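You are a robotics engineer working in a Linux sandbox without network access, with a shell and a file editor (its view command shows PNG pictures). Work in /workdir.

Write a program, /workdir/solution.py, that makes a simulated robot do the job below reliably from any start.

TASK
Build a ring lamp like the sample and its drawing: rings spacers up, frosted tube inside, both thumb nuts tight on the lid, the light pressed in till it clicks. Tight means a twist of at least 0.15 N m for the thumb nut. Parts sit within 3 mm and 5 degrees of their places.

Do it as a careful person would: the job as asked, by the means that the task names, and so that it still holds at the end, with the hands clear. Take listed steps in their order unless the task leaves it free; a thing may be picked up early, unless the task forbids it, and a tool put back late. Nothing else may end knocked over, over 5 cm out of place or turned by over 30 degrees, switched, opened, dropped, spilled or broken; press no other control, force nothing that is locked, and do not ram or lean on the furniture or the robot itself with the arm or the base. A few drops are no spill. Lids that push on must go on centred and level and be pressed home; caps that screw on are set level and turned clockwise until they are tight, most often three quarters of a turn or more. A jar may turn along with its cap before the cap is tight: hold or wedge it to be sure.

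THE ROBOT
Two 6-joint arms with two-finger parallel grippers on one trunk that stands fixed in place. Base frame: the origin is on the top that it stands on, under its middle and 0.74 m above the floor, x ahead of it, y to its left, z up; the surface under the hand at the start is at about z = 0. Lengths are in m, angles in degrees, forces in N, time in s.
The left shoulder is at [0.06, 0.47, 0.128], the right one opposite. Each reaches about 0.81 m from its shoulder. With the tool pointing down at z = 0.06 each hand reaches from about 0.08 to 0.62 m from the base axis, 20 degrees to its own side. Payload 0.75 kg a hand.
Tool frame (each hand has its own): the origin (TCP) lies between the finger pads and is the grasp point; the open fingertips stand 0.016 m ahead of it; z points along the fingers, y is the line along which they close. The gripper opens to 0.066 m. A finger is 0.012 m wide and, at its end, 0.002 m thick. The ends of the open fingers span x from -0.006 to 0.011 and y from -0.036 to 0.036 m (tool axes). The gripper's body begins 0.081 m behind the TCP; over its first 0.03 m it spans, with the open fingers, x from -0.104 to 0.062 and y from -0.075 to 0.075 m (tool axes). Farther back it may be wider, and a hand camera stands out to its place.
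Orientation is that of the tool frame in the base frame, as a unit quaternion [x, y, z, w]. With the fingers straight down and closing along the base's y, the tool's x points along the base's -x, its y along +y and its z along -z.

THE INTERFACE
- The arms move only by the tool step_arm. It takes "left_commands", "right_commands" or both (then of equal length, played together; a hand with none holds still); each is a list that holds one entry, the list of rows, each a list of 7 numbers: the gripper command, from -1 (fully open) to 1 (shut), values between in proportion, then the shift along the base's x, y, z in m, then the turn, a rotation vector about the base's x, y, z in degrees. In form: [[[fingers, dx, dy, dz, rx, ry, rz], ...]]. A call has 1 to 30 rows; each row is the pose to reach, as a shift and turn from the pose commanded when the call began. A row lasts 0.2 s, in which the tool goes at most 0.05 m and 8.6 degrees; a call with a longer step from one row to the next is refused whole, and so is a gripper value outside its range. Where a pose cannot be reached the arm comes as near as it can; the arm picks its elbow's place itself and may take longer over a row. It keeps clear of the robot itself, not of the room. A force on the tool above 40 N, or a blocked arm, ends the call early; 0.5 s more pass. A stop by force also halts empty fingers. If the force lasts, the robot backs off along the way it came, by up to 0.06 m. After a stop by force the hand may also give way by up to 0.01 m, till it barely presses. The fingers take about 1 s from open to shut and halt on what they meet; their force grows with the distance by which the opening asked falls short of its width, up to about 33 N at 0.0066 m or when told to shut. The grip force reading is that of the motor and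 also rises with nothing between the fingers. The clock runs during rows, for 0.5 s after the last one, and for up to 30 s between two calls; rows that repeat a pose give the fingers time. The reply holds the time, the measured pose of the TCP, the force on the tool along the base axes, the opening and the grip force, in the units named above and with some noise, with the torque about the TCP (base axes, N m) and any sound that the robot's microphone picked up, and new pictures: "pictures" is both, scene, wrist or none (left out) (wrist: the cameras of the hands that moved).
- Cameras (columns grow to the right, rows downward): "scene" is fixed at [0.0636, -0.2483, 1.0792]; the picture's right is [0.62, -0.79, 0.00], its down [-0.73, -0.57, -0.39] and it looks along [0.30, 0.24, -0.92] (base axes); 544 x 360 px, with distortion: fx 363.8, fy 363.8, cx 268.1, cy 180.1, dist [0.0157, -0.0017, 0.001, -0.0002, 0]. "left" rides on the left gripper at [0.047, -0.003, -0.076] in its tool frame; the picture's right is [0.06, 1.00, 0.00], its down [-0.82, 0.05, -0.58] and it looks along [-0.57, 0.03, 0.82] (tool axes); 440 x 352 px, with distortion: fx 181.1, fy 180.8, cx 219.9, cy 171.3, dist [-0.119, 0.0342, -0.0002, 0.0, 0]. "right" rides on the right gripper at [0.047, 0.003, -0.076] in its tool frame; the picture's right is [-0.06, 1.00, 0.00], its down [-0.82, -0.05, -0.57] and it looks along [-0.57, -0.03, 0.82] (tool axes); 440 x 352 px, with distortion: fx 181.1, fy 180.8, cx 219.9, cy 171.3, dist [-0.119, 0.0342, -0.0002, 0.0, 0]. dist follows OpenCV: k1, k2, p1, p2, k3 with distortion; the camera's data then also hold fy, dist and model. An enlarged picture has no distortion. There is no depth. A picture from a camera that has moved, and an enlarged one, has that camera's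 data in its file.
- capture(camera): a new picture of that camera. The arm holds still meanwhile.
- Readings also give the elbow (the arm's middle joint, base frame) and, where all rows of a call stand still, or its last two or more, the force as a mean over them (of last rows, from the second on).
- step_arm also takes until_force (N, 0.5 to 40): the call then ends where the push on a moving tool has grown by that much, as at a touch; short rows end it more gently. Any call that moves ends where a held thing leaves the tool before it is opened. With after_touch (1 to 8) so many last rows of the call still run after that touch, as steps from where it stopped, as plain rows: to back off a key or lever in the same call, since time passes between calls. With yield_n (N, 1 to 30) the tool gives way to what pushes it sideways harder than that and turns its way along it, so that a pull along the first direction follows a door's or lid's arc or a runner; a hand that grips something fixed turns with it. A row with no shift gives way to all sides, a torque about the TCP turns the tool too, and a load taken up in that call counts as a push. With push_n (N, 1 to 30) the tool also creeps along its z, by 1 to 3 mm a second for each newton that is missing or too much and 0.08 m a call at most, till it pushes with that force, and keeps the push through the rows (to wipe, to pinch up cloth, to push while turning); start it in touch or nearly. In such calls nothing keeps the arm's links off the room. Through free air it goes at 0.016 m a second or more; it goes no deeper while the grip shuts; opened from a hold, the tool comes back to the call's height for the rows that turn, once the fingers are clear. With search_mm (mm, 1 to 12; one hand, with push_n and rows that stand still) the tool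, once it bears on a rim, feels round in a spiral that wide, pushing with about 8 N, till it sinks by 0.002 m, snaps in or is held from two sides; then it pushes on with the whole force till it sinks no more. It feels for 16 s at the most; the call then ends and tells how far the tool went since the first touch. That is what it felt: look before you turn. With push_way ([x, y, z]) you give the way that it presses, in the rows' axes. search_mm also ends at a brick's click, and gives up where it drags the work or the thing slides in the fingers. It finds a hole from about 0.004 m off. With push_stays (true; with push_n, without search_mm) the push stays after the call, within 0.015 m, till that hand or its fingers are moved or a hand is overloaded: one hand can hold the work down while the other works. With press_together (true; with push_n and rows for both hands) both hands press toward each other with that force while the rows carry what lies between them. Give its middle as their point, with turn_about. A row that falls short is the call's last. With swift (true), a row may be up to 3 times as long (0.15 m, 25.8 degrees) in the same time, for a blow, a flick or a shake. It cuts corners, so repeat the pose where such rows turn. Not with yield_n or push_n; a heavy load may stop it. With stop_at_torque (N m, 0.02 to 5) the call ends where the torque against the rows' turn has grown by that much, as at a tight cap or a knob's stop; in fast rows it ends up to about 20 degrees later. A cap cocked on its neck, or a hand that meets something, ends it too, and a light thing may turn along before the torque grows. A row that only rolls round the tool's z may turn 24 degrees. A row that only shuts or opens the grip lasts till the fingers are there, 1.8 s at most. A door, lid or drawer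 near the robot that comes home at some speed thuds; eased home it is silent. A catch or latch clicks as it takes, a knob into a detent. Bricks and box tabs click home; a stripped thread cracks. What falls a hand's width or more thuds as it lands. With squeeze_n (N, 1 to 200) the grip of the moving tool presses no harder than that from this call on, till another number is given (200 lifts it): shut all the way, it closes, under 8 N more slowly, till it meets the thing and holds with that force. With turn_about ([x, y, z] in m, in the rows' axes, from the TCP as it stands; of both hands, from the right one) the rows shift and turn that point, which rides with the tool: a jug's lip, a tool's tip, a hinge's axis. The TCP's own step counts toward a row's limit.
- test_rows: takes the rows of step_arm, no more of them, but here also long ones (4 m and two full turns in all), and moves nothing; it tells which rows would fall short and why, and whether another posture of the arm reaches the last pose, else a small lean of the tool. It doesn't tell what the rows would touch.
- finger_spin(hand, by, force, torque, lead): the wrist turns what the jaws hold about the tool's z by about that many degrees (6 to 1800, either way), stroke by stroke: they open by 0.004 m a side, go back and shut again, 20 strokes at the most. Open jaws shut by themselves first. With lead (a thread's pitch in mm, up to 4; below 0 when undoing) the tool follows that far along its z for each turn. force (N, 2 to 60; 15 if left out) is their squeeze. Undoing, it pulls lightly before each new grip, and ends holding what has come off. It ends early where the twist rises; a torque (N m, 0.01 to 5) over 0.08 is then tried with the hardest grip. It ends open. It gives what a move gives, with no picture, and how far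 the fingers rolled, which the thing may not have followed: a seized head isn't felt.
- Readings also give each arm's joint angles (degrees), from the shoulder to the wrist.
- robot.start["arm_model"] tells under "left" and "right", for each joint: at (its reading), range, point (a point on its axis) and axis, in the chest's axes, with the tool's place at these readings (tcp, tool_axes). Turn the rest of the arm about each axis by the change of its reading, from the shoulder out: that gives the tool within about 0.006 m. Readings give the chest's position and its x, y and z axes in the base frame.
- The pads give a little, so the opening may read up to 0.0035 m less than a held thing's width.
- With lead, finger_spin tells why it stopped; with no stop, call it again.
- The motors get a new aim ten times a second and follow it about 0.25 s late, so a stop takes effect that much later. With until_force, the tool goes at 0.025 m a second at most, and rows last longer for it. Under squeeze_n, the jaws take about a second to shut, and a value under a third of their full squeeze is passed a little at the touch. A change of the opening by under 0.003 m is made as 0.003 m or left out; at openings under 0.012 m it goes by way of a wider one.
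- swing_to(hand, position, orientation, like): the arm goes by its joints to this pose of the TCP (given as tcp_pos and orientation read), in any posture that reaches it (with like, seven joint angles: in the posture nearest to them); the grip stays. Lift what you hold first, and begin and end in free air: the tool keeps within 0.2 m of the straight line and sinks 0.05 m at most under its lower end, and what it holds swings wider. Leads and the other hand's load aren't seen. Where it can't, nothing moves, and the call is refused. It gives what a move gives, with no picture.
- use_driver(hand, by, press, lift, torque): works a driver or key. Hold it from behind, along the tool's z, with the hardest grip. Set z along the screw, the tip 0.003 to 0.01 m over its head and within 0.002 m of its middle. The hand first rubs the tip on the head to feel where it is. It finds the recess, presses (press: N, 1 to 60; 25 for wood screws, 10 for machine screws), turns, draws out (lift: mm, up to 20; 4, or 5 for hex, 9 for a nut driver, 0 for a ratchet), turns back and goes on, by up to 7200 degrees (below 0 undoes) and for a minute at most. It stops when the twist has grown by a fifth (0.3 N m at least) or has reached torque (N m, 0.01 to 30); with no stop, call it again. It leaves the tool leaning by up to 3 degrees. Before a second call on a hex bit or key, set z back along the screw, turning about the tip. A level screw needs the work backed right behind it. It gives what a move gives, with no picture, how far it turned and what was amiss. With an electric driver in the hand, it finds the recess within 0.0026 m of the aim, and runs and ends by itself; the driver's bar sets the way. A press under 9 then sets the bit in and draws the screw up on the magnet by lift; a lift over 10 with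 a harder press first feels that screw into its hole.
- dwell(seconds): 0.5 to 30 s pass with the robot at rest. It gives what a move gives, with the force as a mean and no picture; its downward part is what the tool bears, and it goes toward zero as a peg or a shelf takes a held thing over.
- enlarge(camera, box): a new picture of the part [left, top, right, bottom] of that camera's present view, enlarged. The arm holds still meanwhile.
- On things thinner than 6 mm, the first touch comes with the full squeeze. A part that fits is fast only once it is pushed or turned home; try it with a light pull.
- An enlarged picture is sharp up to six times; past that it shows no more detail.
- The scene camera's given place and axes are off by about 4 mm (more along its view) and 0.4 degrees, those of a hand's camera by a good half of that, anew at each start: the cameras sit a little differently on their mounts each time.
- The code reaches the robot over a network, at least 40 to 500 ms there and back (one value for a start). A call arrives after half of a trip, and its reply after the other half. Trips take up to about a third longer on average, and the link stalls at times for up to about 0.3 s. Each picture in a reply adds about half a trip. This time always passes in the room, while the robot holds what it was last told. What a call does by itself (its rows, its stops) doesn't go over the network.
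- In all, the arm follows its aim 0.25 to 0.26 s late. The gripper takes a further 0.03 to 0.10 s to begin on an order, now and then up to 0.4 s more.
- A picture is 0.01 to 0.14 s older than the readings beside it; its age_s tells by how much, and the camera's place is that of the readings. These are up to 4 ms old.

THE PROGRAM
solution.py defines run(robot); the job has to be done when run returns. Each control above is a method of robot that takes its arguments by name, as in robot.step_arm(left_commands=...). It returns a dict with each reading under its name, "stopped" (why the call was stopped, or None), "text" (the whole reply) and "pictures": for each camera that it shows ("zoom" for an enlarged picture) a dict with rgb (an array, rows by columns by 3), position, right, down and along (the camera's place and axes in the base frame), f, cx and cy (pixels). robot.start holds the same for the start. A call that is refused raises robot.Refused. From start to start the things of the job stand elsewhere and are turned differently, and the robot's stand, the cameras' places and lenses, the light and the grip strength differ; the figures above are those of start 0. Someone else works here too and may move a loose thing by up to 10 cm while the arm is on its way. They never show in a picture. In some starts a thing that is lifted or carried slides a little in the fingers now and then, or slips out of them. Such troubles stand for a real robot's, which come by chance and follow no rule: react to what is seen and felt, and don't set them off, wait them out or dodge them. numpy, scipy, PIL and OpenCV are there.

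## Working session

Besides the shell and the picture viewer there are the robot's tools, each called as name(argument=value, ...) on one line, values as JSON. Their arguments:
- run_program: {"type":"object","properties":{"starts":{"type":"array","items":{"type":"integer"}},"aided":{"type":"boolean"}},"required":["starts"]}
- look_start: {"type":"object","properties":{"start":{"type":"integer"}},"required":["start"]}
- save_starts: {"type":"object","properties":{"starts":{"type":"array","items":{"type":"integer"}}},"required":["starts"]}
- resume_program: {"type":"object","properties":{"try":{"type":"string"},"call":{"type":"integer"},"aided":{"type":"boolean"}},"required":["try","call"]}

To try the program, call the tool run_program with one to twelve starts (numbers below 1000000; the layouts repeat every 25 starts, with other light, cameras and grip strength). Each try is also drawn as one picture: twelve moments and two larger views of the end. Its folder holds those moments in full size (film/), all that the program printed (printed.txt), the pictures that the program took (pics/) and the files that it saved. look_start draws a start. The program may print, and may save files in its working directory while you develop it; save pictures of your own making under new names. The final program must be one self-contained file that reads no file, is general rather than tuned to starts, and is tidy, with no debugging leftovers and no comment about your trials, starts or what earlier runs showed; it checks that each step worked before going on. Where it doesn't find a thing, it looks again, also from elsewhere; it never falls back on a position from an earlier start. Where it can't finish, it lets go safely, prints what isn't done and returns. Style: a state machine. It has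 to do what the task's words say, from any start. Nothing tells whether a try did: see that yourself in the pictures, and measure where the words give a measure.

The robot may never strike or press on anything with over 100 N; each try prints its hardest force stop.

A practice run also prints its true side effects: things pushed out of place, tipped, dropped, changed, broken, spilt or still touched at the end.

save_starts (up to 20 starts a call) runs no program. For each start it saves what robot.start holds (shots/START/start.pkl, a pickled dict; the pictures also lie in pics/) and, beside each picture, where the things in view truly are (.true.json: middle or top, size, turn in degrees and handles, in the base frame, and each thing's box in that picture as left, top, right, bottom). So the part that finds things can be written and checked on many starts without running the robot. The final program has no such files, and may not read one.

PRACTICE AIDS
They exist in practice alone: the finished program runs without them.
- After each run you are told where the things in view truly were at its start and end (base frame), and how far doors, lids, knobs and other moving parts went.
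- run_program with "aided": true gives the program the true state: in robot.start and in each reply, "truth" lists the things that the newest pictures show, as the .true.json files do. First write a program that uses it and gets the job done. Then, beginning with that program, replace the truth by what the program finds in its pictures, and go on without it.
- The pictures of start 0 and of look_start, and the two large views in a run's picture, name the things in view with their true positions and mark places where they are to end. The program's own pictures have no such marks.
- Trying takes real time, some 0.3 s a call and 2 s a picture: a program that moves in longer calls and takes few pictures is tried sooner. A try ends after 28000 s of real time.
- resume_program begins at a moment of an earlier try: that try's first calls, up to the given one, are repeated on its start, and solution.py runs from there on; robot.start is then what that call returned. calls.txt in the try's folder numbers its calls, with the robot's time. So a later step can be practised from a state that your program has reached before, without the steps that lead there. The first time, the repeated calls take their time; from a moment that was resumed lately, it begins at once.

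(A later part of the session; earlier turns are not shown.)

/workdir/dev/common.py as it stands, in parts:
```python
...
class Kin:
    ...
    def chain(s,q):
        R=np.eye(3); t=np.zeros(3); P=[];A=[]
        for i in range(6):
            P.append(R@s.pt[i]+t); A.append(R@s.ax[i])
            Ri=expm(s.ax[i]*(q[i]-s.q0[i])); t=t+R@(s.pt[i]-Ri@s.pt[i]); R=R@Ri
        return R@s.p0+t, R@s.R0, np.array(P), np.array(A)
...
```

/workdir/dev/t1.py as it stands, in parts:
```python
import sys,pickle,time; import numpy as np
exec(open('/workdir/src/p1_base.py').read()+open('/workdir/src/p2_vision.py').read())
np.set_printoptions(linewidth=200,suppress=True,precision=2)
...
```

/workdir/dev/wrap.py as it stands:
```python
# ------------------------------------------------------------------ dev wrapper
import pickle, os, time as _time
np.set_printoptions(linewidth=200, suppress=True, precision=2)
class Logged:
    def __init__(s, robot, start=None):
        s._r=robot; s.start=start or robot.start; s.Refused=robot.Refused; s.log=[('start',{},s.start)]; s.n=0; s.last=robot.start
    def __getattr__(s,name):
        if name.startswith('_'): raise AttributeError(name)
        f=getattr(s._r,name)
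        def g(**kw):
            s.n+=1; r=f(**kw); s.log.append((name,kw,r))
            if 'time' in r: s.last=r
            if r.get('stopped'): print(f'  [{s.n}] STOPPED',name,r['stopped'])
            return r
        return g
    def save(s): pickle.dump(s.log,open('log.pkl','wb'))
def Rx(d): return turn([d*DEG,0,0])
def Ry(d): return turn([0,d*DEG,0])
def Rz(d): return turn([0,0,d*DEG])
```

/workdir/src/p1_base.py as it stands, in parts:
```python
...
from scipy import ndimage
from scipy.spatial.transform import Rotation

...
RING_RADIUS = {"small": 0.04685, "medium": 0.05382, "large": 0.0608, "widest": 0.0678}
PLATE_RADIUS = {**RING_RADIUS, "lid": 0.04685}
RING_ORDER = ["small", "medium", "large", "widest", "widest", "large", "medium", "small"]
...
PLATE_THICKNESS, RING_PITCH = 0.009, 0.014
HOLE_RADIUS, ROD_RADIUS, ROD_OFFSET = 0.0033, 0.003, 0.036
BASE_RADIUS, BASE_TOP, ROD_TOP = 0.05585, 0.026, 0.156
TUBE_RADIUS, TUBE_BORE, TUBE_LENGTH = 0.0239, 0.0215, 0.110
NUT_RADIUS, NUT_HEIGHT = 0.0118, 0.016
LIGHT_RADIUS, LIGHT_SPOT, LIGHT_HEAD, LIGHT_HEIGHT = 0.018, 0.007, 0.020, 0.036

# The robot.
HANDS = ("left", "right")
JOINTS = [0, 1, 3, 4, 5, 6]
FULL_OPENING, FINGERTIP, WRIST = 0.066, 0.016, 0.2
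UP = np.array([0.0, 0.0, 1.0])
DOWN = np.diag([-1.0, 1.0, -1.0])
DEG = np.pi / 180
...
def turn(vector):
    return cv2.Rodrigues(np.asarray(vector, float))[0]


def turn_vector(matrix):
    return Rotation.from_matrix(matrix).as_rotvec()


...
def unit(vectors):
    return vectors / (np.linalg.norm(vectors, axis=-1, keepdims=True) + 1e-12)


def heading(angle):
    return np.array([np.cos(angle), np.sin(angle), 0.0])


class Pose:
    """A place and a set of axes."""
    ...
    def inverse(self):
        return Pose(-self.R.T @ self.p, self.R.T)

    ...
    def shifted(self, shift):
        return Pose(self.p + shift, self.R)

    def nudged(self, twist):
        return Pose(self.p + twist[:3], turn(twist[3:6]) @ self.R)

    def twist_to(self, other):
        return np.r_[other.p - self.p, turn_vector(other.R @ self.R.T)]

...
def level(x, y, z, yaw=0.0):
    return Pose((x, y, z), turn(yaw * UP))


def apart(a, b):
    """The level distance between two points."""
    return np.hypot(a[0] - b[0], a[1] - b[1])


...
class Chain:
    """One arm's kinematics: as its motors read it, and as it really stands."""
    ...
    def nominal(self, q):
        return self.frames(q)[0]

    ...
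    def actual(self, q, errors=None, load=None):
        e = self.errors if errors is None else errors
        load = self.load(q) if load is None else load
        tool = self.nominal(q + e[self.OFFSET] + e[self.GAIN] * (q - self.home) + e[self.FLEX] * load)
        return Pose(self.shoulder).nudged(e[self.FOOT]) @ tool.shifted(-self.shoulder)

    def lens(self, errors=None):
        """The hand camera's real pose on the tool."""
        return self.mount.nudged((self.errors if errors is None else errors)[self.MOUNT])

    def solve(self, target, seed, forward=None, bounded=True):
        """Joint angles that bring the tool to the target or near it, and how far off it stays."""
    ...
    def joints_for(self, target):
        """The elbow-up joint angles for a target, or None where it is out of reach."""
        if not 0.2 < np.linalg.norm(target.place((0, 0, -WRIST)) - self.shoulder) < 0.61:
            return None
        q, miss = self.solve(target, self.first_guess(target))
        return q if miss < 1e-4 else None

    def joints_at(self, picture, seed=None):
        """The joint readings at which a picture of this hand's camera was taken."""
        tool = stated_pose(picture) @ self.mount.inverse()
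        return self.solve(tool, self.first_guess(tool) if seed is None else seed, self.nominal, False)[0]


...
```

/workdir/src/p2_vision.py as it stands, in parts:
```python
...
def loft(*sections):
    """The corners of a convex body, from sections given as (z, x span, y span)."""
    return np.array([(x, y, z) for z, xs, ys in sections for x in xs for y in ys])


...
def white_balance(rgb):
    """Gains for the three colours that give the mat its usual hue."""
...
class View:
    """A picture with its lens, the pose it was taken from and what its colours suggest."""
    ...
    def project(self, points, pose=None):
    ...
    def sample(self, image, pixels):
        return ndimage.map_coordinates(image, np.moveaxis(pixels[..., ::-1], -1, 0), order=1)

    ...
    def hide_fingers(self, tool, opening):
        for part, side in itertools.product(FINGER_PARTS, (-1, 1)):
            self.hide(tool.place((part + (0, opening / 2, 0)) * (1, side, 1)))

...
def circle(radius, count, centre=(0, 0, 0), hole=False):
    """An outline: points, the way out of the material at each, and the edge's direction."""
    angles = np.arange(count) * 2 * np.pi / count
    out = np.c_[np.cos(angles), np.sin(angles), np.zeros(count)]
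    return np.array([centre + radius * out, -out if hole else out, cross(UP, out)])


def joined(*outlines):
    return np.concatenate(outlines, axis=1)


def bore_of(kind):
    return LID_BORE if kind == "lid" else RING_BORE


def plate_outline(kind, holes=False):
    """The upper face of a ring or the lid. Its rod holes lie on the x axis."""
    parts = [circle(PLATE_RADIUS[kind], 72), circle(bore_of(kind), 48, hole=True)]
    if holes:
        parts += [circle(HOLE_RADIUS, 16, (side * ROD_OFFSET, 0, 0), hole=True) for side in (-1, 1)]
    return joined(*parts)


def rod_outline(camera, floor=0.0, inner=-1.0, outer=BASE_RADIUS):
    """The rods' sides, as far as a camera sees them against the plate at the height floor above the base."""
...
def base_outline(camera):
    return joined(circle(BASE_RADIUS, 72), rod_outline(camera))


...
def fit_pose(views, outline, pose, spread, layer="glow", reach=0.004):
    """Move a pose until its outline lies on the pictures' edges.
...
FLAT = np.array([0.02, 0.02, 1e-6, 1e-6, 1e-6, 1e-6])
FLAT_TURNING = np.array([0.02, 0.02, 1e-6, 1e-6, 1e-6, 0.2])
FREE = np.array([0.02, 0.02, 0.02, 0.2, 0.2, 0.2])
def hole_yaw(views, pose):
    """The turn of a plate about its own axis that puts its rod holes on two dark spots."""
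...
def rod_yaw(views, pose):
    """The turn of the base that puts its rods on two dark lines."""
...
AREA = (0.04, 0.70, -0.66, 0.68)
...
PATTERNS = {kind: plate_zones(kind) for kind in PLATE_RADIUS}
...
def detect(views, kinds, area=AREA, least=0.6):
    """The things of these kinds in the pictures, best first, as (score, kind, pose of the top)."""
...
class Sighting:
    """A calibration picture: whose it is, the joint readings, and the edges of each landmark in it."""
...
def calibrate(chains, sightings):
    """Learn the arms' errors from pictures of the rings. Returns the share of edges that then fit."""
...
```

```bash
cd /workdir; python - <<'E'
s=open('src/p1_base.py').read()
s=s.replace("from scipy.spatial.transform import Rotation","from scipy.spatial import ConvexHull, cKDTree\nfrom scipy.spatial.transform import Rotation")
s=s.replace("""LIGHT_RADIUS, LIGHT_SPOT, LIGHT_HEAD, LIGHT_HEIGHT = 0.018, 0.007, 0.020, 0.036
""","""LIGHT_RADIUS, LIGHT_SPOT, LIGHT_HEAD, LIGHT_HEIGHT = 0.018, 0.007, 0.020, 0.036
RADIUS = {**PLATE_RADIUS, "base": BASE_RADIUS, "tube": TUBE_RADIUS, "nut": NUT_RADIUS, "light": LIGHT_RADIUS}
HEIGHT = {**dict.fromkeys(PLATE_RADIUS, PLATE_THICKNESS),
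          "base": BASE_TOP, "tube": TUBE_LENGTH, "nut": NUT_HEIGHT, "light": LIGHT_HEIGHT}
""")
open('src/p1_base.py','w').write(s)
E
cat > src/p3_arm.py <<'E'
# -------------------------------------------------------------------- motion

SAFE_HEIGHT, TURNING_X = 0.2, 0.41


class Setback(Exception):
    """A step did not go as it should."""


def eased(count):
    """Shares of a way, from rest to rest."""
    return (1 - np.cos(np.pi * np.arange(1, count + 1) / count)) / 2


class Arm:
    """Moves one arm to real poses, allowing for its errors and its sag."""

    SAG = np.array([0, 0.17, 0.17, 0.2, 0.2, 0]) * DEG

    def __init__(self, robot, hand):
        self.robot, self.hand = robot, hand
        self.side = 1 if hand == "left" else -1
        self.chain = Chain(robot.start, hand)
        self.gains = white_balance(robot.start["pictures"][hand]["rgb"])
        self.grip = -1.0
        self.read(robot.start)
        self.goal = self.q
        self.aim = self.aim_for(self.q)

    def read(self, reply):
        reading = Pose(reply[f"{self.hand}_tcp_pos"], Rotation.from_quat(reply[f"{self.hand}_orientation"]).as_matrix())
        rough = np.array(reply[f"{self.hand}_joint angles"])[JOINTS] * DEG
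        self.q = self.chain.solve(reading, rough, self.chain.nominal, False)[0]
        self.opening = reply[f"{self.hand}_gripper_width"]
        self.force = np.array(reply[f"{self.hand}_wrist_force"])
        self.reply = reply

    @property
    def tool(self):
        return self.chain.actual(self.q)

    def station(self, x, y, z, yaw=0, roll=0, pitch=0):
        """A pose of the tool on this arm's own side, with its angles in degrees."""
        turns = turn((0, pitch * DEG, 0)) @ turn((roll * self.side * DEG, 0, 0)) @ turn(yaw * self.side * DEG * UP)
        return Pose((x, y * self.side, z), turns @ DOWN)

    def joints(self, target):
        q = self.chain.joints_for(target)
        if q is None:
            raise Setback(f"a place is out of the {self.hand} arm's reach")
        return q

    def aim_for(self, q):
        """The pose to command so that the arm sags to these joint angles."""
        return self.chain.nominal(q - self.SAG * self.chain.load(q))

    def play(self, aims, **options):
        """Command these poses one after another."""
        aims = list(aims)
        while aims:
            rows, origin = [], self.aim
            while aims and len(rows) < 30 and np.linalg.norm(origin.twist_to(self.aim)[3:]) < 150 * DEG:
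                step = self.aim.twist_to(aims[0])
                excess = max(np.linalg.norm(step[:3]) / 0.048, np.linalg.norm(step[3:]) / (8.4 * DEG))
                self.aim = aims.pop(0) if excess <= 1 else self.aim.nudged(step / np.ceil(excess))
                twist = origin.twist_to(self.aim)
                rows.append([float(v) for v in (self.grip, *twist[:3], *twist[3:] / DEG)])
            chosen = {name: value for name, value in options.items() if name != "pictures" or not aims}
            self.read(self.robot.step_arm(**{f"{self.hand}_commands": [rows]}, **chosen))
            if self.reply["stopped"]:
                self.goal, self.aim = self.q, self.aim_for(self.q)
                raise Setback(f"the {self.hand} arm stopped: {self.reply['stopped']}")

    def way_to(self, target, speed, start):
        """Joint angles, one set for each row, that take the tool straight to a target."""
        first, end = self.chain.actual(start), self.joints(target)
        rows = max(np.linalg.norm(target.p - first.p) / (0.2 * speed), np.abs(end - start).max() / (5 * DEG))
        way = []
        for share in eased(int(rows) + 2) if rows > 0.02 else [1]:
            q = start + share * (end - start)
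            pose = Pose(first.p + share * (target.p - first.p), self.chain.actual(q).R)
            way.append(self.chain.solve(pose, q)[0])
        return way

    def move(self, *targets, speed=0.15, rest=1, **options):
        way = [self.goal]
        for target in targets:
            way += self.way_to(target, speed, way[-1])
        self.goal = way[-1]
        self.play([self.aim_for(q) for q in way[1:] + rest * way[-1:]], **options)

    def travel(self, *targets, **options):
        """Move high over the bench, and turn only well in front of the drawing and the sample."""
        ends = (self.chain.actual(self.goal), targets[0])
        self.move(*[Pose((TURNING_X, *end.p[1:]), end.R) for end in ends if end.p[0] > TURNING_X], *targets, **options)

    def settle(self, target, tolerance, tries=5):
        """Correct the aim until the tool stands at the target."""
        for _ in range(tries):
            miss = self.tool.twist_to(target)
            if np.hypot(*miss[:2]) < tolerance and abs(miss[2]) < tolerance:
                break
            self.play([self.aim.nudged(0.8 * miss)] * 2)

    def slide(self, shift, step=0.004, rest=1, **options):
        """Shift the present aim along a straight line."""
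        count = int(np.linalg.norm(shift) / step) + 1
        start, first, aims = self.goal, self.chain.actual(self.goal), []
        for share in np.arange(1, count + 1) / count:
            self.goal = self.chain.solve(first.shifted(share * np.array(shift)), self.goal, bounded=False)[0]
            aims.append(self.aim.nudged(self.aim_for(start).twist_to(self.aim_for(self.goal))))
        self.play(aims + rest * aims[-1:], **options)

    def swing(self, target):
        """Go to a target by an absolute command, which also tells what the arm's present aim is."""
        goal = self.joints(target)
        aim = self.aim_for(goal)
        self.read(self.robot.swing_to(
            hand=self.hand, position=aim.p.tolist(), orientation=Rotation.from_matrix(aim.R).as_quat().tolist(),
            like=np.insert(goal / DEG, 2, 0).tolist()))
        self.goal, self.aim = goal, aim

    def ask_opening(self, opening):
        """Set the opening that the fingers take with the next move."""
        self.grip = float(np.clip(1 - 2 * opening / FULL_OPENING, -1, 1))

    def set_fingers(self, opening, rows=6, **options):
        self.ask_opening(opening)
        self.play([self.aim] * rows, **options)

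    def view_of(self, reply):
        picture = reply["pictures"][self.hand]
        q = self.chain.joints_at(picture, self.q)
        view = View(picture, self.chain.actual(q) @ self.chain.lens(), self.gains)
        view.bloom, view.tool, view.q = self.chain.errors[Chain.BLOOM], self.chain.actual(q), q
        view.hide_fingers(view.tool, self.opening)
        return view

    def look(self):
        return self.view_of(self.robot.capture(camera=self.hand))

    def look_from(self, *poses):
        self.travel(*poses, rest=3, pictures="wrist")
        return self.view_of(self.reply)


E
cat > src/p4_plan.py <<'E'
# ------------------------------------------------------------ parts and places

@dataclass(eq=False)
class Part:
    """A thing of some kind, and the pose of its top."""
    kind: str
    pose: Pose


def outline_of(kind):
    """A kind's outline, and the layer of the picture in which it shows."""
    if kind in PLATE_RADIUS:
        return plate_outline(kind, holes=True), "glow"
    return {"base": (base_outline, "glow"), "tube": (tube_outline, "blue"),
            "nut": (nut_outline, "glow"), "light": (light_outline, "dark")}[kind]


def fit_part(views, kind, pose, spread, reach=0.004):
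    outline, layer = outline_of(kind)
    return fit_pose(views, outline, pose, spread, layer, reach)


# The lamp's parts in their order, in the axes of the base's top. The rods lie on its x axis.
ROD_LENGTH = ROD_TOP - BASE_TOP
LID_TOP = len(RING_ORDER) * RING_PITCH + PLATE_THICKNESS
STEPS = [*(Part(kind, level(0, 0, i * RING_PITCH + PLATE_THICKNESS)) for i, kind in enumerate(RING_ORDER)),
         Part("tube", level(0, 0, TUBE_LENGTH)),
         Part("lid", level(0, 0, LID_TOP)),
         *(Part("nut", level(side * ROD_OFFSET, 0, LID_TOP + NUT_HEIGHT)) for side in (1, -1)),
         Part("light", level(0, 0, LID_TOP + LIGHT_HEAD))]


def mouth_of(step):
    """The pose in which a part just touches what it goes onto or into."""
    floor = {"tube": LID_TOP - RING_PITCH, "light": LID_TOP}.get(step.kind, ROD_LENGTH)
    return level(*step.pose.p[:2], floor + HEIGHT[step.kind])


def drum_points(radius, height, step=0.004):
    """Points on the top and the side of a cylinder whose top lies at the origin."""
    rings = [(r, 0) for r in np.arange(step / 2, radius, step)] + [(radius, z) for z in np.arange(0, height, step)]
    return np.concatenate([circle(r, int(2 * np.pi * r / step) + 3, -z * UP)[0] for r, z in rings])


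def points_of(part):
    points = drum_points(RADIUS[part.kind], HEIGHT[part.kind])
    if part.kind == "base":
        rod = drum_points(ROD_RADIUS, ROD_LENGTH)
        points = np.concatenate([points] + [rod + (side * ROD_OFFSET, 0, ROD_LENGTH) for side in (-1, 1)])
    return part.pose.place(points)


def fixture_points():
    """The front of the drawing, its stand and the sample, and the robot's own posts."""
    y, z = np.mgrid[-0.25:0.42:0.008, 0:0.4:0.008].reshape(2, -1)
    card = y > -0.03
    front = np.c_[np.where(card, 0.543 + 0.45 * np.maximum(z - 0.09, 0), 0.555), y, z]
    feet = (np.abs(y - 0.04) < 0.02) | (np.abs(y - 0.35) < 0.02)
    posts = [drum_points(radius, height, 0.008) + (x, y, height) for x, y, radius, height in (
        (0, 0, 0.06, 0.4), (0.06, 0.47, 0.06, 0.17), (0.06, -0.47, 0.06, 0.17),
        (0.06, 0.47, 0.1, 0.02), (0.06, -0.47, 0.1, 0.02))]
    return np.concatenate([front[np.where(card, feet | (z > 0.075), z < 0.24)], *posts])


FIXTURES = fixture_points()


# ------------------------------------------------------------------- planning

def block(x, y, z):
    return loft((z[0], x, y), (z[1], x, y))


HAND_BODY = [block((-0.023, 0.023), (-0.078, 0.078), (-0.073, -0.1)),
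             block((0.02, 0.065), (-0.012, 0.012), (-0.072, -0.095)),
             block((-0.116, 0), (-0.028, 0.028), (-0.096, -0.142)),
             block((-0.042, 0.042), (-0.042, 0.042), (-0.1, -0.23))]


class Shape:
    """Convex bodies that move with the tool."""

    def __init__(self, bodies):
        self.faces = [np.unique(ConvexHull(body).equations.round(6), axis=0) for body in bodies]
        corners = np.concatenate(bodies)
        self.low, self.high = corners.min(0) - 0.02, corners.max(0) + 0.02

    @classmethod
    def of_hand(cls, opening):
        return cls(HAND_BODY + [(part + (0, opening / 2, 0)) * (1, side, 1)
                                for part in FINGER_PARTS for side in (-1, 1)])

    @classmethod
    def of_part(cls, kind, held):
        rim = circle(RADIUS[kind], 16)[0]
        return cls([held.place(np.concatenate([rim, rim - HEIGHT[kind] * UP]))])

    def clearance(self, way, points):
        """How near the bodies come to the points on a way of straight lines (0.02 m at most)."""
        least = 0.02
        for start, end in zip(way, way[1:] or way):
            for place in np.linspace(start.p, end.p, int(np.linalg.norm(end.p - start.p) / 0.015) + 2):
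                local = (points - place) @ start.R
                local = local[((local > self.low) & (local < self.high)).all(1)]
                for faces in self.faces if len(local) else []:
                    least = min(least, (local @ faces[:, :3].T + faces[:, 3]).max(1).min())
                if least < 0:
                    return least
        return least


@dataclass
class Grasp:
    """The tool's pose in a part's axes, the width that it grips, and how little it is liked."""
    tool: Pose
    width: float
    cost: float

    @property
    def opening(self):
        return min(self.width + 0.018, FULL_OPENING)


def leaning(lean):
    """The tool's axes, closing along x and leaning about it, and how far its tips then reach below the TCP."""
    return turn((lean, 0, 0)) @ turn(np.pi / 2 * UP) @ DOWN, FINGERTIP * np.cos(lean) + 0.006 * abs(np.sin(lean))


def grasps_for(kind):
    """Plates are taken by their wall, best astride a rod hole; the other parts from outside."""
    grasps = []
    if kind in PLATE_RADIUS:
        inner, outer = bore_of(kind), PLATE_RADIUS[kind]
        for angle, flip, lean in itertools.product(range(-75, 91, 15), (0, np.pi), range(-40, 41, 10)):
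            axes, tips = leaning(lean * DEG)
            tool = Pose((0, -(FINGERTIP - 0.004) * axes[1, 2], tips - PLATE_THICKNESS + 0.001), axes)
            tool = level(0, 0, 0, angle * DEG) @ level((inner + outer) / 2, 0, 0, flip) @ tool
            grasps.append(Grasp(tool, outer - inner, abs(angle) / 60 + (lean / 20) ** 2))
    else:
        depth, steepest = {"tube": (0.02, 50), "nut": (0.0135, 40), "light": (0.017, 40)}[kind]
        for lean in range(-steepest, steepest + 1, 5):
            axes, tips = leaning(lean * DEG)
            tool = Pose((0, -(FINGERTIP - 0.008) * axes[1, 2], tips - depth), axes)
            grasps.append(Grasp(tool, 2 * RADIUS[kind], (lean / 30) ** 2))
    return sorted(grasps, key=lambda grasp: grasp.cost)


def turns_of(kind, pose):
    """The poses of a part that look alike."""
    return [pose @ level(0, 0, 0, angle * DEG) for angle in range(0, 360, 180 if kind in PLATE_RADIUS else 15)]


def raised(pose, height):
    return Pose((*pose.p[:2], max(height, pose.p[2])), pose.R)


def strain(arm, poses):
    """How awkward the arm stands in these poses; infinite where it can't."""
    worst = 0.0
    for pose in poses:
        q = arm.chain.joints_for(pose)
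        if q is None:
            return np.inf
        worst = max(worst, (max(50 * DEG - q[2], 0) / (25 * DEG)) ** 2 + 0.3 * (q[5] / np.pi) ** 2 + (q[3] / 2) ** 2)
    return worst


def crowding(gap):
    return np.inf if gap < 0.002 else 2 * (max(0.012 - gap, 0) / 0.01) ** 2


@dataclass
class Route:
    """Where a part lies or goes, the tool's way from there up to a safe height, and its cost."""
    pose: Pose
    way: list
    cost: float


def route_from_bench(arm, kind, poses, grasp, obstacles):
    """The best way to take a part off the bench with this grasp, or to set it down there."""
    hand, load = Shape.of_hand(grasp.opening), Shape.of_part(kind, grasp.tool.inverse())
    best = Route(poses[0], [], np.inf)
    for pose, pull in itertools.product(poses, (0, 0.05, 0.1)):
        tool = pose @ grasp.tool
        if tool.place(np.concatenate(HAND_BODY))[:, 2].min() < 0.012:
            continue
        above = tool.shifted(0.045 * UP)
        back = above.shifted(pull * unit((arm.chain.shoulder - tool.p) * (1, 0.5, 0)))
        way = [tool, above, back, raised(back, SAFE_HEIGHT + max(tool.p[2] - 0.02, 0))]
        cost = 4 * pull + strain(arm, way)
        if cost < best.cost:
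            cost += crowding(hand.clearance(way, obstacles))
        if cost < best.cost and load.clearance([tool.shifted(0.025 * UP), *way[1:]], obstacles) > 0.004:
            best = Route(pose, way, cost)
    return best


def route_to_lamp(arm, kind, mouths, grasp, obstacles):
    """The best way to bring a part to its place in the lamp with this grasp."""
    hand, best = Shape.of_hand(grasp.width + 0.012), Route(mouths[0], [], np.inf)
    for mouth in mouths:
        tool = mouth @ grasp.tool
        way = [tool, tool.shifted(0.03 * UP)]
        cost = strain(arm, way)
        if cost < best.cost:
            sunk = tool.shifted(-{"tube": 0.08, "nut": 0.009, "light": 0.016}.get(kind, 0.02) * UP)
            cost += crowding(hand.clearance([sunk, tool], obstacles))
        if cost < best.cost:
            best = Route(mouth, way, cost)
    return best


@dataclass
class Plan:
    arm: Arm
    part: Part
    grasp: Grasp
    source: Route
    target: Route

    @property
    def cost(self):
        return self.grasp.cost + self.source.cost + self.target.cost


def viewpoint(arm, point, azimuth, tip, distance):
    """The tool's pose that shows a point clear of the fingers, seen from this bearing and this far off the vertical."""
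    axes = turn(azimuth * UP) @ turn((0, tip - 22 * DEG, 0)) @ turn(np.pi * UP) @ DOWN
    camera = point + distance * (np.sin(tip) * heading(azimuth) + np.cos(tip) * UP)
    return Pose(camera - axes @ arm.chain.mount.p, axes)


E
cat > src/p5_job.py <<'E'
# -------------------------------------------------------------------- the job

# Where the hands look from: x, y to the arm's own side, z, and yaw, roll and pitch in degrees.
STATIONS = [(0.26, 0.33, 0.22, 60, -25, -25), (0.26, 0.15, 0.22, 60, 25, -25), (0.26, 0.02, 0.25, 60, -15, 15),
            (0.32, 0.05, 0.23, 0, 0, 0), (0.20, 0.19, 0.22, 15, -25, 25), (0.28, 0.25, 0.20, -60, 25, -25),
            (0.36, 0.11, 0.25, -120, 25, -25), (0.25, 0.04, 0.25, -150, -25, -25), (0.28, 0.24, 0.20, -165, 25, -25),
            (0.38, 0.33, 0.19, -135, -15, 25), (0.30, 0.45, 0.22, -30, 10, 20), (0.38, 0.42, 0.22, 0, 0, 0)]
PARKING = (0.27, 0.40, 0.25)
LEAST_SHARE = {"nut": 0.45}


class Job:
    """The state machine. Each state is a method that returns the next one."""

    def __init__(self, robot):
        self.robot = robot
        self.arms = [Arm(robot, hand) for hand in HANDS]
        self.loose = []
        self.lamp = None
        self.done = 0
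        self.plan = None
        self.held = None

    def run(self, state=None):
        state = state or self.survey
        while state:
            enter(self, state)  # dev
            state = state()

    # What is known of the bench.

    @property
    def step(self):
        return STEPS[self.done]

    @property
    def built(self):
        return [Part("base", self.lamp)] + [Part(s.kind, self.lamp @ s.pose) for s in STEPS[:self.done]]

    def obstacles(self, but=None):
        return np.concatenate([FIXTURES] + [points_of(part) for part in self.built + self.loose if part is not but])

    def recognise(self, views, kinds, area=AREA):
        """The loose things that the pictures show, best first."""
        found = []
        for score, kind, pose in detect(views, kinds, area, 0.68):
            near = [view for view in views if unit(view.pose.p - pose.p)[2] > 0.55]
            if kind == "base":
                pose = fit_pose(near, circle(BASE_RADIUS, 72), pose, FLAT).pose
                pose = pose @ level(0, 0, 0, rod_yaw(near, pose)) if near else pose
            elif kind in PLATE_RADIUS:
                pose = fit_pose(near, plate_outline(kind), pose, FLAT).pose
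                pose = pose @ level(0, 0, 0, hole_yaw(near, pose)[0])
            fit = fit_part(near, kind, pose, FLAT_TURNING if kind == "base" or kind in PLATE_RADIUS else FLAT)
            note("seen", kind, round(score, 2), pp(fit.pose), round(fit.share, 2), fit.count)  # dev
            if fit.share > LEAST_SHARE.get(kind, 0.5):
                found.append(Part(kind, fit.pose))
        return found

    def park(self, arm):
        arm.ask_opening(FULL_OPENING)
        if apart(arm.tool.p, arm.station(*PARKING).p) > 0.02:
            arm.travel(arm.station(*PARKING), speed=0.2)
            arm.swing(arm.station(*PARKING))

    # The states.

    def survey(self):
        """Look over the bench with both hands, learn the arms' errors and find the parts."""
        sightings = []
        for arm in self.arms:
            arm.swing(arm.station(*PARKING))
        for arm in self.arms:
            for station in STATIONS:
                view = arm.look_from(arm.station(*station))
                sightings.append(Sighting(arm.chain, view.q, view, {}))
            self.park(arm)
        share = calibrate([arm.chain for arm in self.arms], sightings)
        note("calibration", share)  # dev
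        found = self.recognise([s.view for s in sightings], PATTERNS)
        self.lamp = next(part.pose for part in found if part.kind == "base")
        if self.lamp.R[1, 0] < 0:
            self.lamp = self.lamp @ level(0, 0, 0, np.pi)
        self.loose = [part for part in found if part.kind != "base"]
        return self.choose

    def choose(self):
        """Choose the next part, the arm and the grasp."""
        if self.done == len(STEPS):
            return self.finish
        kind, plans = self.step.kind, []
        mouths, lamp = turns_of(kind, self.lamp @ mouth_of(self.step)), np.concatenate(
            [FIXTURES] + [points_of(part) for part in self.built])
        for part, arm in itertools.product([part for part in self.loose if part.kind == kind], self.arms):
            obstacles = self.obstacles(but=part)
            for grasp in grasps_for(kind):
                if any(plan.cost < grasp.cost for plan in plans):
                    break
                target = route_to_lamp(arm, kind, mouths, grasp, lamp)
                if target.way:
                    source = route_from_bench(arm, kind, turns_of(kind, part.pose), grasp, obstacles)
                    plans += [Plan(arm, part, grasp, source, target)] if source.way else []
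        self.plan = min(plans, key=lambda plan: plan.cost)
        note("plan", self.plan.arm.hand, kind, pp(self.plan.grasp.tool), np.array([self.plan.grasp.cost, self.plan.source.cost, self.plan.target.cost]))  # dev
        for arm in self.arms:
            if arm is not self.plan.arm:
                self.park(arm)
        return self.inspect

    def look_at_lamp(self, arm):
        """Two pictures of the lamp's top from different sides."""
        top = self.built[-1].pose.p * UP + self.lamp.p * (1, 1, 0)
        bearing = np.arctan2(*(arm.chain.shoulder - top)[1::-1])
        arm.ask_opening(FULL_OPENING)
        views = []
        for side in (-1, 1):
            poses = [viewpoint(arm, top, bearing + side * arm.side * swing * DEG, tip * DEG, distance)
                     for swing in (40, 25, 10) for tip in (30, 40, 50) for distance in (0.17, 0.2, 0.23, 0.27, 0.3)]
            views.append(arm.look_from(next(
                pose for pose in poses if pose.p[2] > SAFE_HEIGHT + 0.005 and strain(arm, [pose]) < np.inf)))
        return views

    def inspect(self):
        """Measure where the lamp stands now."""
        arm = self.plan.arm
        views = self.look_at_lamp(arm)
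        plate = [Part("base", Pose())] + [s for s in STEPS[:self.done] if s.kind in PLATE_RADIUS]
        fit = fit_pose(views, lambda camera: stack_outline(camera, plate[-1]), self.lamp, FLAT_TURNING)
        note("lamp", self.lamp.twist_to(fit.pose) * U, round(fit.share, 2), fit.count)  # dev
        for i, v in enumerate(views): overlay(f"lamp{self.done}_{i}", v, [(lambda camera: stack_outline(camera, plate[-1]), fit.pose)])  # dev
        if len(plate) > 1:  # dev
            f = fit_pose(views, plate_outline(plate[-1].kind), fit.pose @ plate[-1].pose, FREE); note("top", (fit.pose @ plate[-1].pose).twist_to(f.pose) * U, round(f.share, 2), f.count)  # dev
        self.lamp = fit.pose
        return self.pick

    def pick(self):
        """Look at the part from close by, take it and lift it."""
        arm, part, grasp, source = self.plan.arm, self.plan.part, self.plan.grasp, self.plan.source
        arm.ask_opening(grasp.opening)
        view = arm.look_from(*source.way[:0:-1])
        turning = 0.1 if part.kind in PLATE_RADIUS else 1e-6
        fit = fit_part([view], part.kind, source.pose, [0.02, 0.02, 0.002, 0.01, 0.01, turning])
        note("before", source.pose.twist_to(fit.pose) * U, round(fit.share, 2), fit.count)  # dev
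        overlay(f"look{self.done}", view, [(outline_of(part.kind)[0], fit.pose)])  # dev
        if fit.share < LEAST_SHARE.get(part.kind, 0.5):
            raise Setback(f"the {part.kind} is not where it was")
        target = fit.pose @ grasp.tool
        lead = grasp.tool.p[2] + 0.045 - (grasp.tool.p[2] + 0.02)
        arm.slide(-lead * UP + (target.p - source.way[0].p))
        arm.settle(target.shifted(0.02 * UP), 0.002, 3)
        arm.slide((target.p[2] + 0.003 - arm.tool.p[2]) * UP)
        arm.settle(target, 0.0015, 3)
        note("at grasp", target.twist_to(arm.tool) * U)  # dev
        arm.set_fingers(0, squeeze_n=12 if part.kind == "tube" else 200)
        note("opening", arm.opening, grasp.width, target.twist_to(arm.tool) * U)  # dev
        if abs(arm.opening - grasp.width) > 0.005:
            raise Setback(f"the fingers did not close on the {part.kind}")
        self.held = arm.tool.inverse() @ fit.pose
        self.held.p[1] = grasp.tool.inverse().p[1]
        self.loose.remove(part)
        arm.slide(0.03 * UP)
        arm.move(*source.way[1:])
        return self.bring

    def measure(self, view):
        """See how the part lies in the fingers."""
        kind = self.plan.part.kind
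        turning = 0.1 if kind in PLATE_RADIUS else 1e-6
        fit = fit_part([view], kind, view.tool @ self.held, [0.01, 0.01, 0.005, 0.1, 0.1, turning])
        note("in hand", (view.tool @ self.held).twist_to(fit.pose) * U, round(fit.share, 2), fit.count)  # dev
        overlay(f"held{self.done}", view, [(outline_of(kind)[0], fit.pose)])  # dev
        if fit.share < 0.4:
            raise Setback(f"the {kind} is not seen in the fingers")
        self.held = view.tool.inverse() @ fit.pose

    def bring(self):
        """Carry the part over its place and measure it in the hand."""
        arm = self.plan.arm
        self.measure(arm.look_from(self.plan.target.way[-1]))
        return self.thread

    def peck(self, mouth, sink):
        """Set the part lightly on its mouth again and again, correcting the aim, until it sinks in."""
        arm, bias = self.plan.arm, np.zeros(6)
        lead = np.array([0.7, 0, 0, 0.7, 0, 1.0]) * DEG * VARIANT(self)
        for attempt in range(30):
            end = 0.008 if attempt < 2 else -sink - 0.004
            heights = np.linspace(max(end + 0.014, 0.012), end, 7)
            way = [arm.chain.solve((mouth @ self.held.inverse()).shifted(h * UP), arm.goal, bounded=False)[0] for h in heights]
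            aims = [arm.aim_for(q + max(1 - i / 3, 0) * lead).nudged(bias) for i, q in enumerate(way)]
            arm.goal = way[-1]
            arm.play([arm.aim.shifted(max(aims[0].p[2] - arm.aim.p[2], 0) * UP)] * 2 + aims + aims[-1:])
            miss = mouth.twist_to(arm.tool @ self.held)
            note("peck", attempt, miss * U, bias * U, arm.force)  # dev
            if miss[2] < -sink:
                return
            miss[2] = miss[2] - end if attempt < 2 else max(miss[2] - 0.0005, 0)
            bias -= (1.0 if attempt == 0 else 0.6) * miss
            if attempt % 4 == 3:
                arm.slide(0.015 * UP, rest=2, pictures="wrist")
                self.measure(arm.view_of(arm.reply))
        raise Setback("the part does not go in")

    def thread(self):
        """Thread a ring or the lid onto the rods, lower it and let go."""
        arm, grasp = self.plan.arm, self.plan.grasp
        mouth = min(turns_of(self.step.kind, self.lamp @ mouth_of(self.step)),
                    key=lambda pose: np.linalg.norm(pose.twist_to(self.plan.target.pose)))
        self.peck(mouth, 0.003)
        arm.slide(-0.006 * UP)
        note("sunk", mouth.twist_to(arm.tool @ self.held) * U, arm.force)  # dev
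        hand, rods = Shape.of_hand(grasp.width + 0.012), points_of(Part("base", self.lamp))
        depth = (arm.tool @ self.held).p[2] - (self.lamp @ self.step.pose).p[2]
        while depth > 0 and hand.clearance([arm.tool.shifted(-depth * UP)], rods) < 0.004:
            depth -= 0.002
        floor = arm.tool.p[2] - depth
        while arm.tool.p[2] > floor + 0.002:
            before = arm.tool.p[2]
            arm.slide(-min(before - floor, 0.04) * UP, step=0.006)
            note("lower", mouth.twist_to(arm.tool @ self.held) * U, arm.force, round((arm.tool.p[2] - floor) * 1e3, 1))  # dev
            if before - arm.tool.p[2] < 0.0005:
                break
        arm.set_fingers(grasp.width + 0.012)
        self.held = None
        arm.slide((SAFE_HEIGHT - arm.tool.p[2]) * UP, step=0.015)
        self.done += 1
        return self.choose if self.done < 8 else self.finish

    def finish(self):
        for arm in self.arms:
            self.park(arm)


def stack_outline(camera, plate):
    """The lamp's uppermost plate, and the rods that stand out of it."""
    if plate.kind == "base":
        return base_outline(camera)
    face = plate_outline(plate.kind)
    face[0] += plate.pose.p
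    return joined(face, rod_outline(camera, plate.pose.p[2], bore_of(plate.kind), PLATE_RADIUS[plate.kind]))


E
cat > dev/x2.py <<'E'
def _mod():
    import sys,types; m=types.ModuleType('<run_path>'); m.__dict__.update(globals()); sys.modules['<run_path>']=m
U=np.repeat([1e3,1/DEG],3)
def note(*a): print('   ',*a)
def pp(p): return f'{p.p*1e3} {turn_vector(p.R)/DEG}'
def overlay(name,view,items,k=2):
    im=cv2.resize(np.clip(view.rgb,0,255).astype(np.uint8)[...,::-1],None,fx=k,fy=k,interpolation=cv2.INTER_CUBIC).copy()
    im[cv2.resize(view.clear,None,fx=k,fy=k)<0.5,0]=110
    for o,p in items:
        o=o(p.inverse().place(view.pose.p)) if callable(o) else o
        for u in view.project(p.place(o[0])): cv2.circle(im,tuple(np.clip((u+0.5)*k*16-8,-1e6,1e6).astype(int).tolist()),12,(0,0,255),-1,cv2.LINE_AA,4)
    cv2.imwrite(f'o{CUR[0].n:04d}_{name}.jpg',im,[cv2.IMWRITE_JPEG_QUALITY,85])
CUR=[None]
def enter(job,state):
    r=job.robot; print(f'[{r.n}] t={r.last["time"]:.0f} step {job.done} {state.__name__}')
    if state.__name__ in('choose','bring','finish'):
        _mod(); rep=[a.reply for a in job.arms]
        job.robot=None
        for a in job.arms: a.robot=None; a.reply=None
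        pickle.dump((job,state.__name__,r.n),open(f'ck_{r.n:04d}.pkl','wb'))
        job.robot=r
        for a,x in zip(job.arms,rep): a.robot=r; a.reply=x
def VARIANT(job): return job.done//2%2
RESUME=None
def run(robot):
    import traceback
    r=Logged(robot); CUR[0]=r
    try:
        if RESUME:
            _mod(); job,name,r.n=pickle.load(open(f'/workdir/runs/{RESUME[0]}/ck_{RESUME[1]:04d}.pkl','rb')); job.robot=r
            for a in job.arms: a.robot=r; a.read(robot.start)
            job.run(getattr(job,RESUME[2] if len(RESUME)>2 else name))
        else: Job(r).run()
    except Exception: print(traceback.format_exc()[-1500:])
    finally: r.save(); print('cpu',_time.process_time()); print('\n'*3000,'.')
E
cat > dev/lib.py <<'E'
import glob,sys,pickle,time
exec(''.join(open(f).read() for f in sorted(glob.glob('/workdir/src/p*.py')))+open('/workdir/dev/wrap.py').read()+open('/workdir/dev/x2.py').read())
def load(run): return pickle.load(open(glob.glob(f'/workdir/runs/{run}*/log.pkl')[0],'rb'))
def reading(r,h): return Pose(r[h+'_tcp_pos'],Rotation.from_quat(r[h+'_orientation']).as_matrix())
def qof(c,r,h): return c.solve(reading(r,h),np.array(r[h+'_joint angles'])[JOINTS]*DEG,c.nominal,False)[0]
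def ck(run,n):
    _mod(); return pickle.load(open(f'/workdir/runs/{run}/ck_{n:04d}.pkl','rb'))[0]
def overlay(name,view,items,k=2):
    im=cv2.resize(np.clip(view.rgb,0,255).astype(np.uint8)[...,::-1],None,fx=k,fy=k,interpolation=cv2.INTER_CUBIC).copy()
    im[cv2.resize(view.clear,None,fx=k,fy=k)<0.5,0]=110
    for o,p in items:
        o=o(p.inverse().place(view.pose.p)) if callable(o) else o
        for u in view.project(p.place(o[0])): cv2.circle(im,tuple(np.clip((u+0.5)*k*16-8,-1e6,1e6).astype(int).tolist()),12,(0,0,255),-1,cv2.LINE_AA,4)
    cv2.imwrite(f'/workdir/out/{name}.png',im)
E
cat > dev/tp.py <<'E'
__name__='x'; exec(open('/workdir/dev/lib.py').read())
import json
KIND={'lamp base':'base','frosted tube':'tube','lamp lid':'lid','thumb nut':'nut','lamp light':'light',**{k+' lamp ring':k for k in RING_RADIUS}}
class R: pass
def job_for(s):
    r=R(); r.start=pickle.load(open(f'shots/{s}/start.pkl','rb')); j=Job(r); j.park=lambda a:None
    for t in json.load(open(f'shots/{s}/pics/000_scene.true.json'))['things']:
        if t['name'] not in KIND: continue
        k=KIND[t['name']]; p=level(*t['centre'][:2],HEIGHT[k],t['yaw']*DEG)
        if k=='base': j.lamp=p@level(0,0,0,np.pi)
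        else: j.loose.append(Part(k,p))
    return j
def note(*a): pass
for s in map(int,sys.argv[1:]):
    j=job_for(s); out=[]; t=time.time()
    for i in range(len(STEPS)):
        j.done=i
        try:
            j.choose(); P=j.plan; g=P.grasp.tool
            out.append(f"{P.arm.hand[0]}{P.part.kind[:3]} {np.arctan2(g.p[1],g.p[0])/DEG*(i<10 and i!=8):.0f}/{np.arcsin(g.R[2,0])/DEG:.0f} {P.source.cost:.1f} {P.target.cost:.1f}"); j.loose.remove(P.part)
        except ValueError: out.append('XXX'+STEPS[i].kind); j.loose.remove([p for p in j.loose if p.kind==STEPS[i].kind][0])
    print(s,round(time.time()-t),' | '.join(out),flush=True)
E
timeout 550 python dev/tp.py 8 16 2
```

```text
8 41 lsma 0/0 0.0 0.0 | lmed 0/0 0.0 0.0 | llar 0/0 0.0 0.0 | lwid 0/0 0.1 0.0 | rwid -3/-10 0.0 0.7 | rlar -5/20 0.2 0.2 | rmed -6/-20 0.0 0.2 | rsma -6/20 0.0 0.4 | rtub -0/-30 0.0 0.7 | XXXlid | XXXnut | XXXnut | XXXlight
16 92 lsma 0/0 0.0 0.0 | lmed 0/0 0.0 0.0 | llar 0/0 0.2 0.2 | rwid 0/0 0.1 0.1 | lwid 82/30 2.5 0.2 | XXXlarge | rmed -3/-10 0.0 0.1 | rsma -3/-10 0.0 0.1 | rtub -0/-20 0.0 0.7 | XXXlid | XXXnut | XXXnut | XXXlight
2 38 lsma 0/0 0.0 0.0 | lmed 0/0 0.0 0.2 | rlar -3/-10 0.0 0.2 | lwid 0/0 0.1 0.0 | rwid -3/-10 0.2 0.2 | llar -15/0 0.2 0.1 | rmed -3/-10 0.0 0.3 | rsma -3/-10 0.0 0.5 | rtub -0/-25 0.0 0.6 | XXXlid | XXXnut | XXXnut | XXXlight
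```

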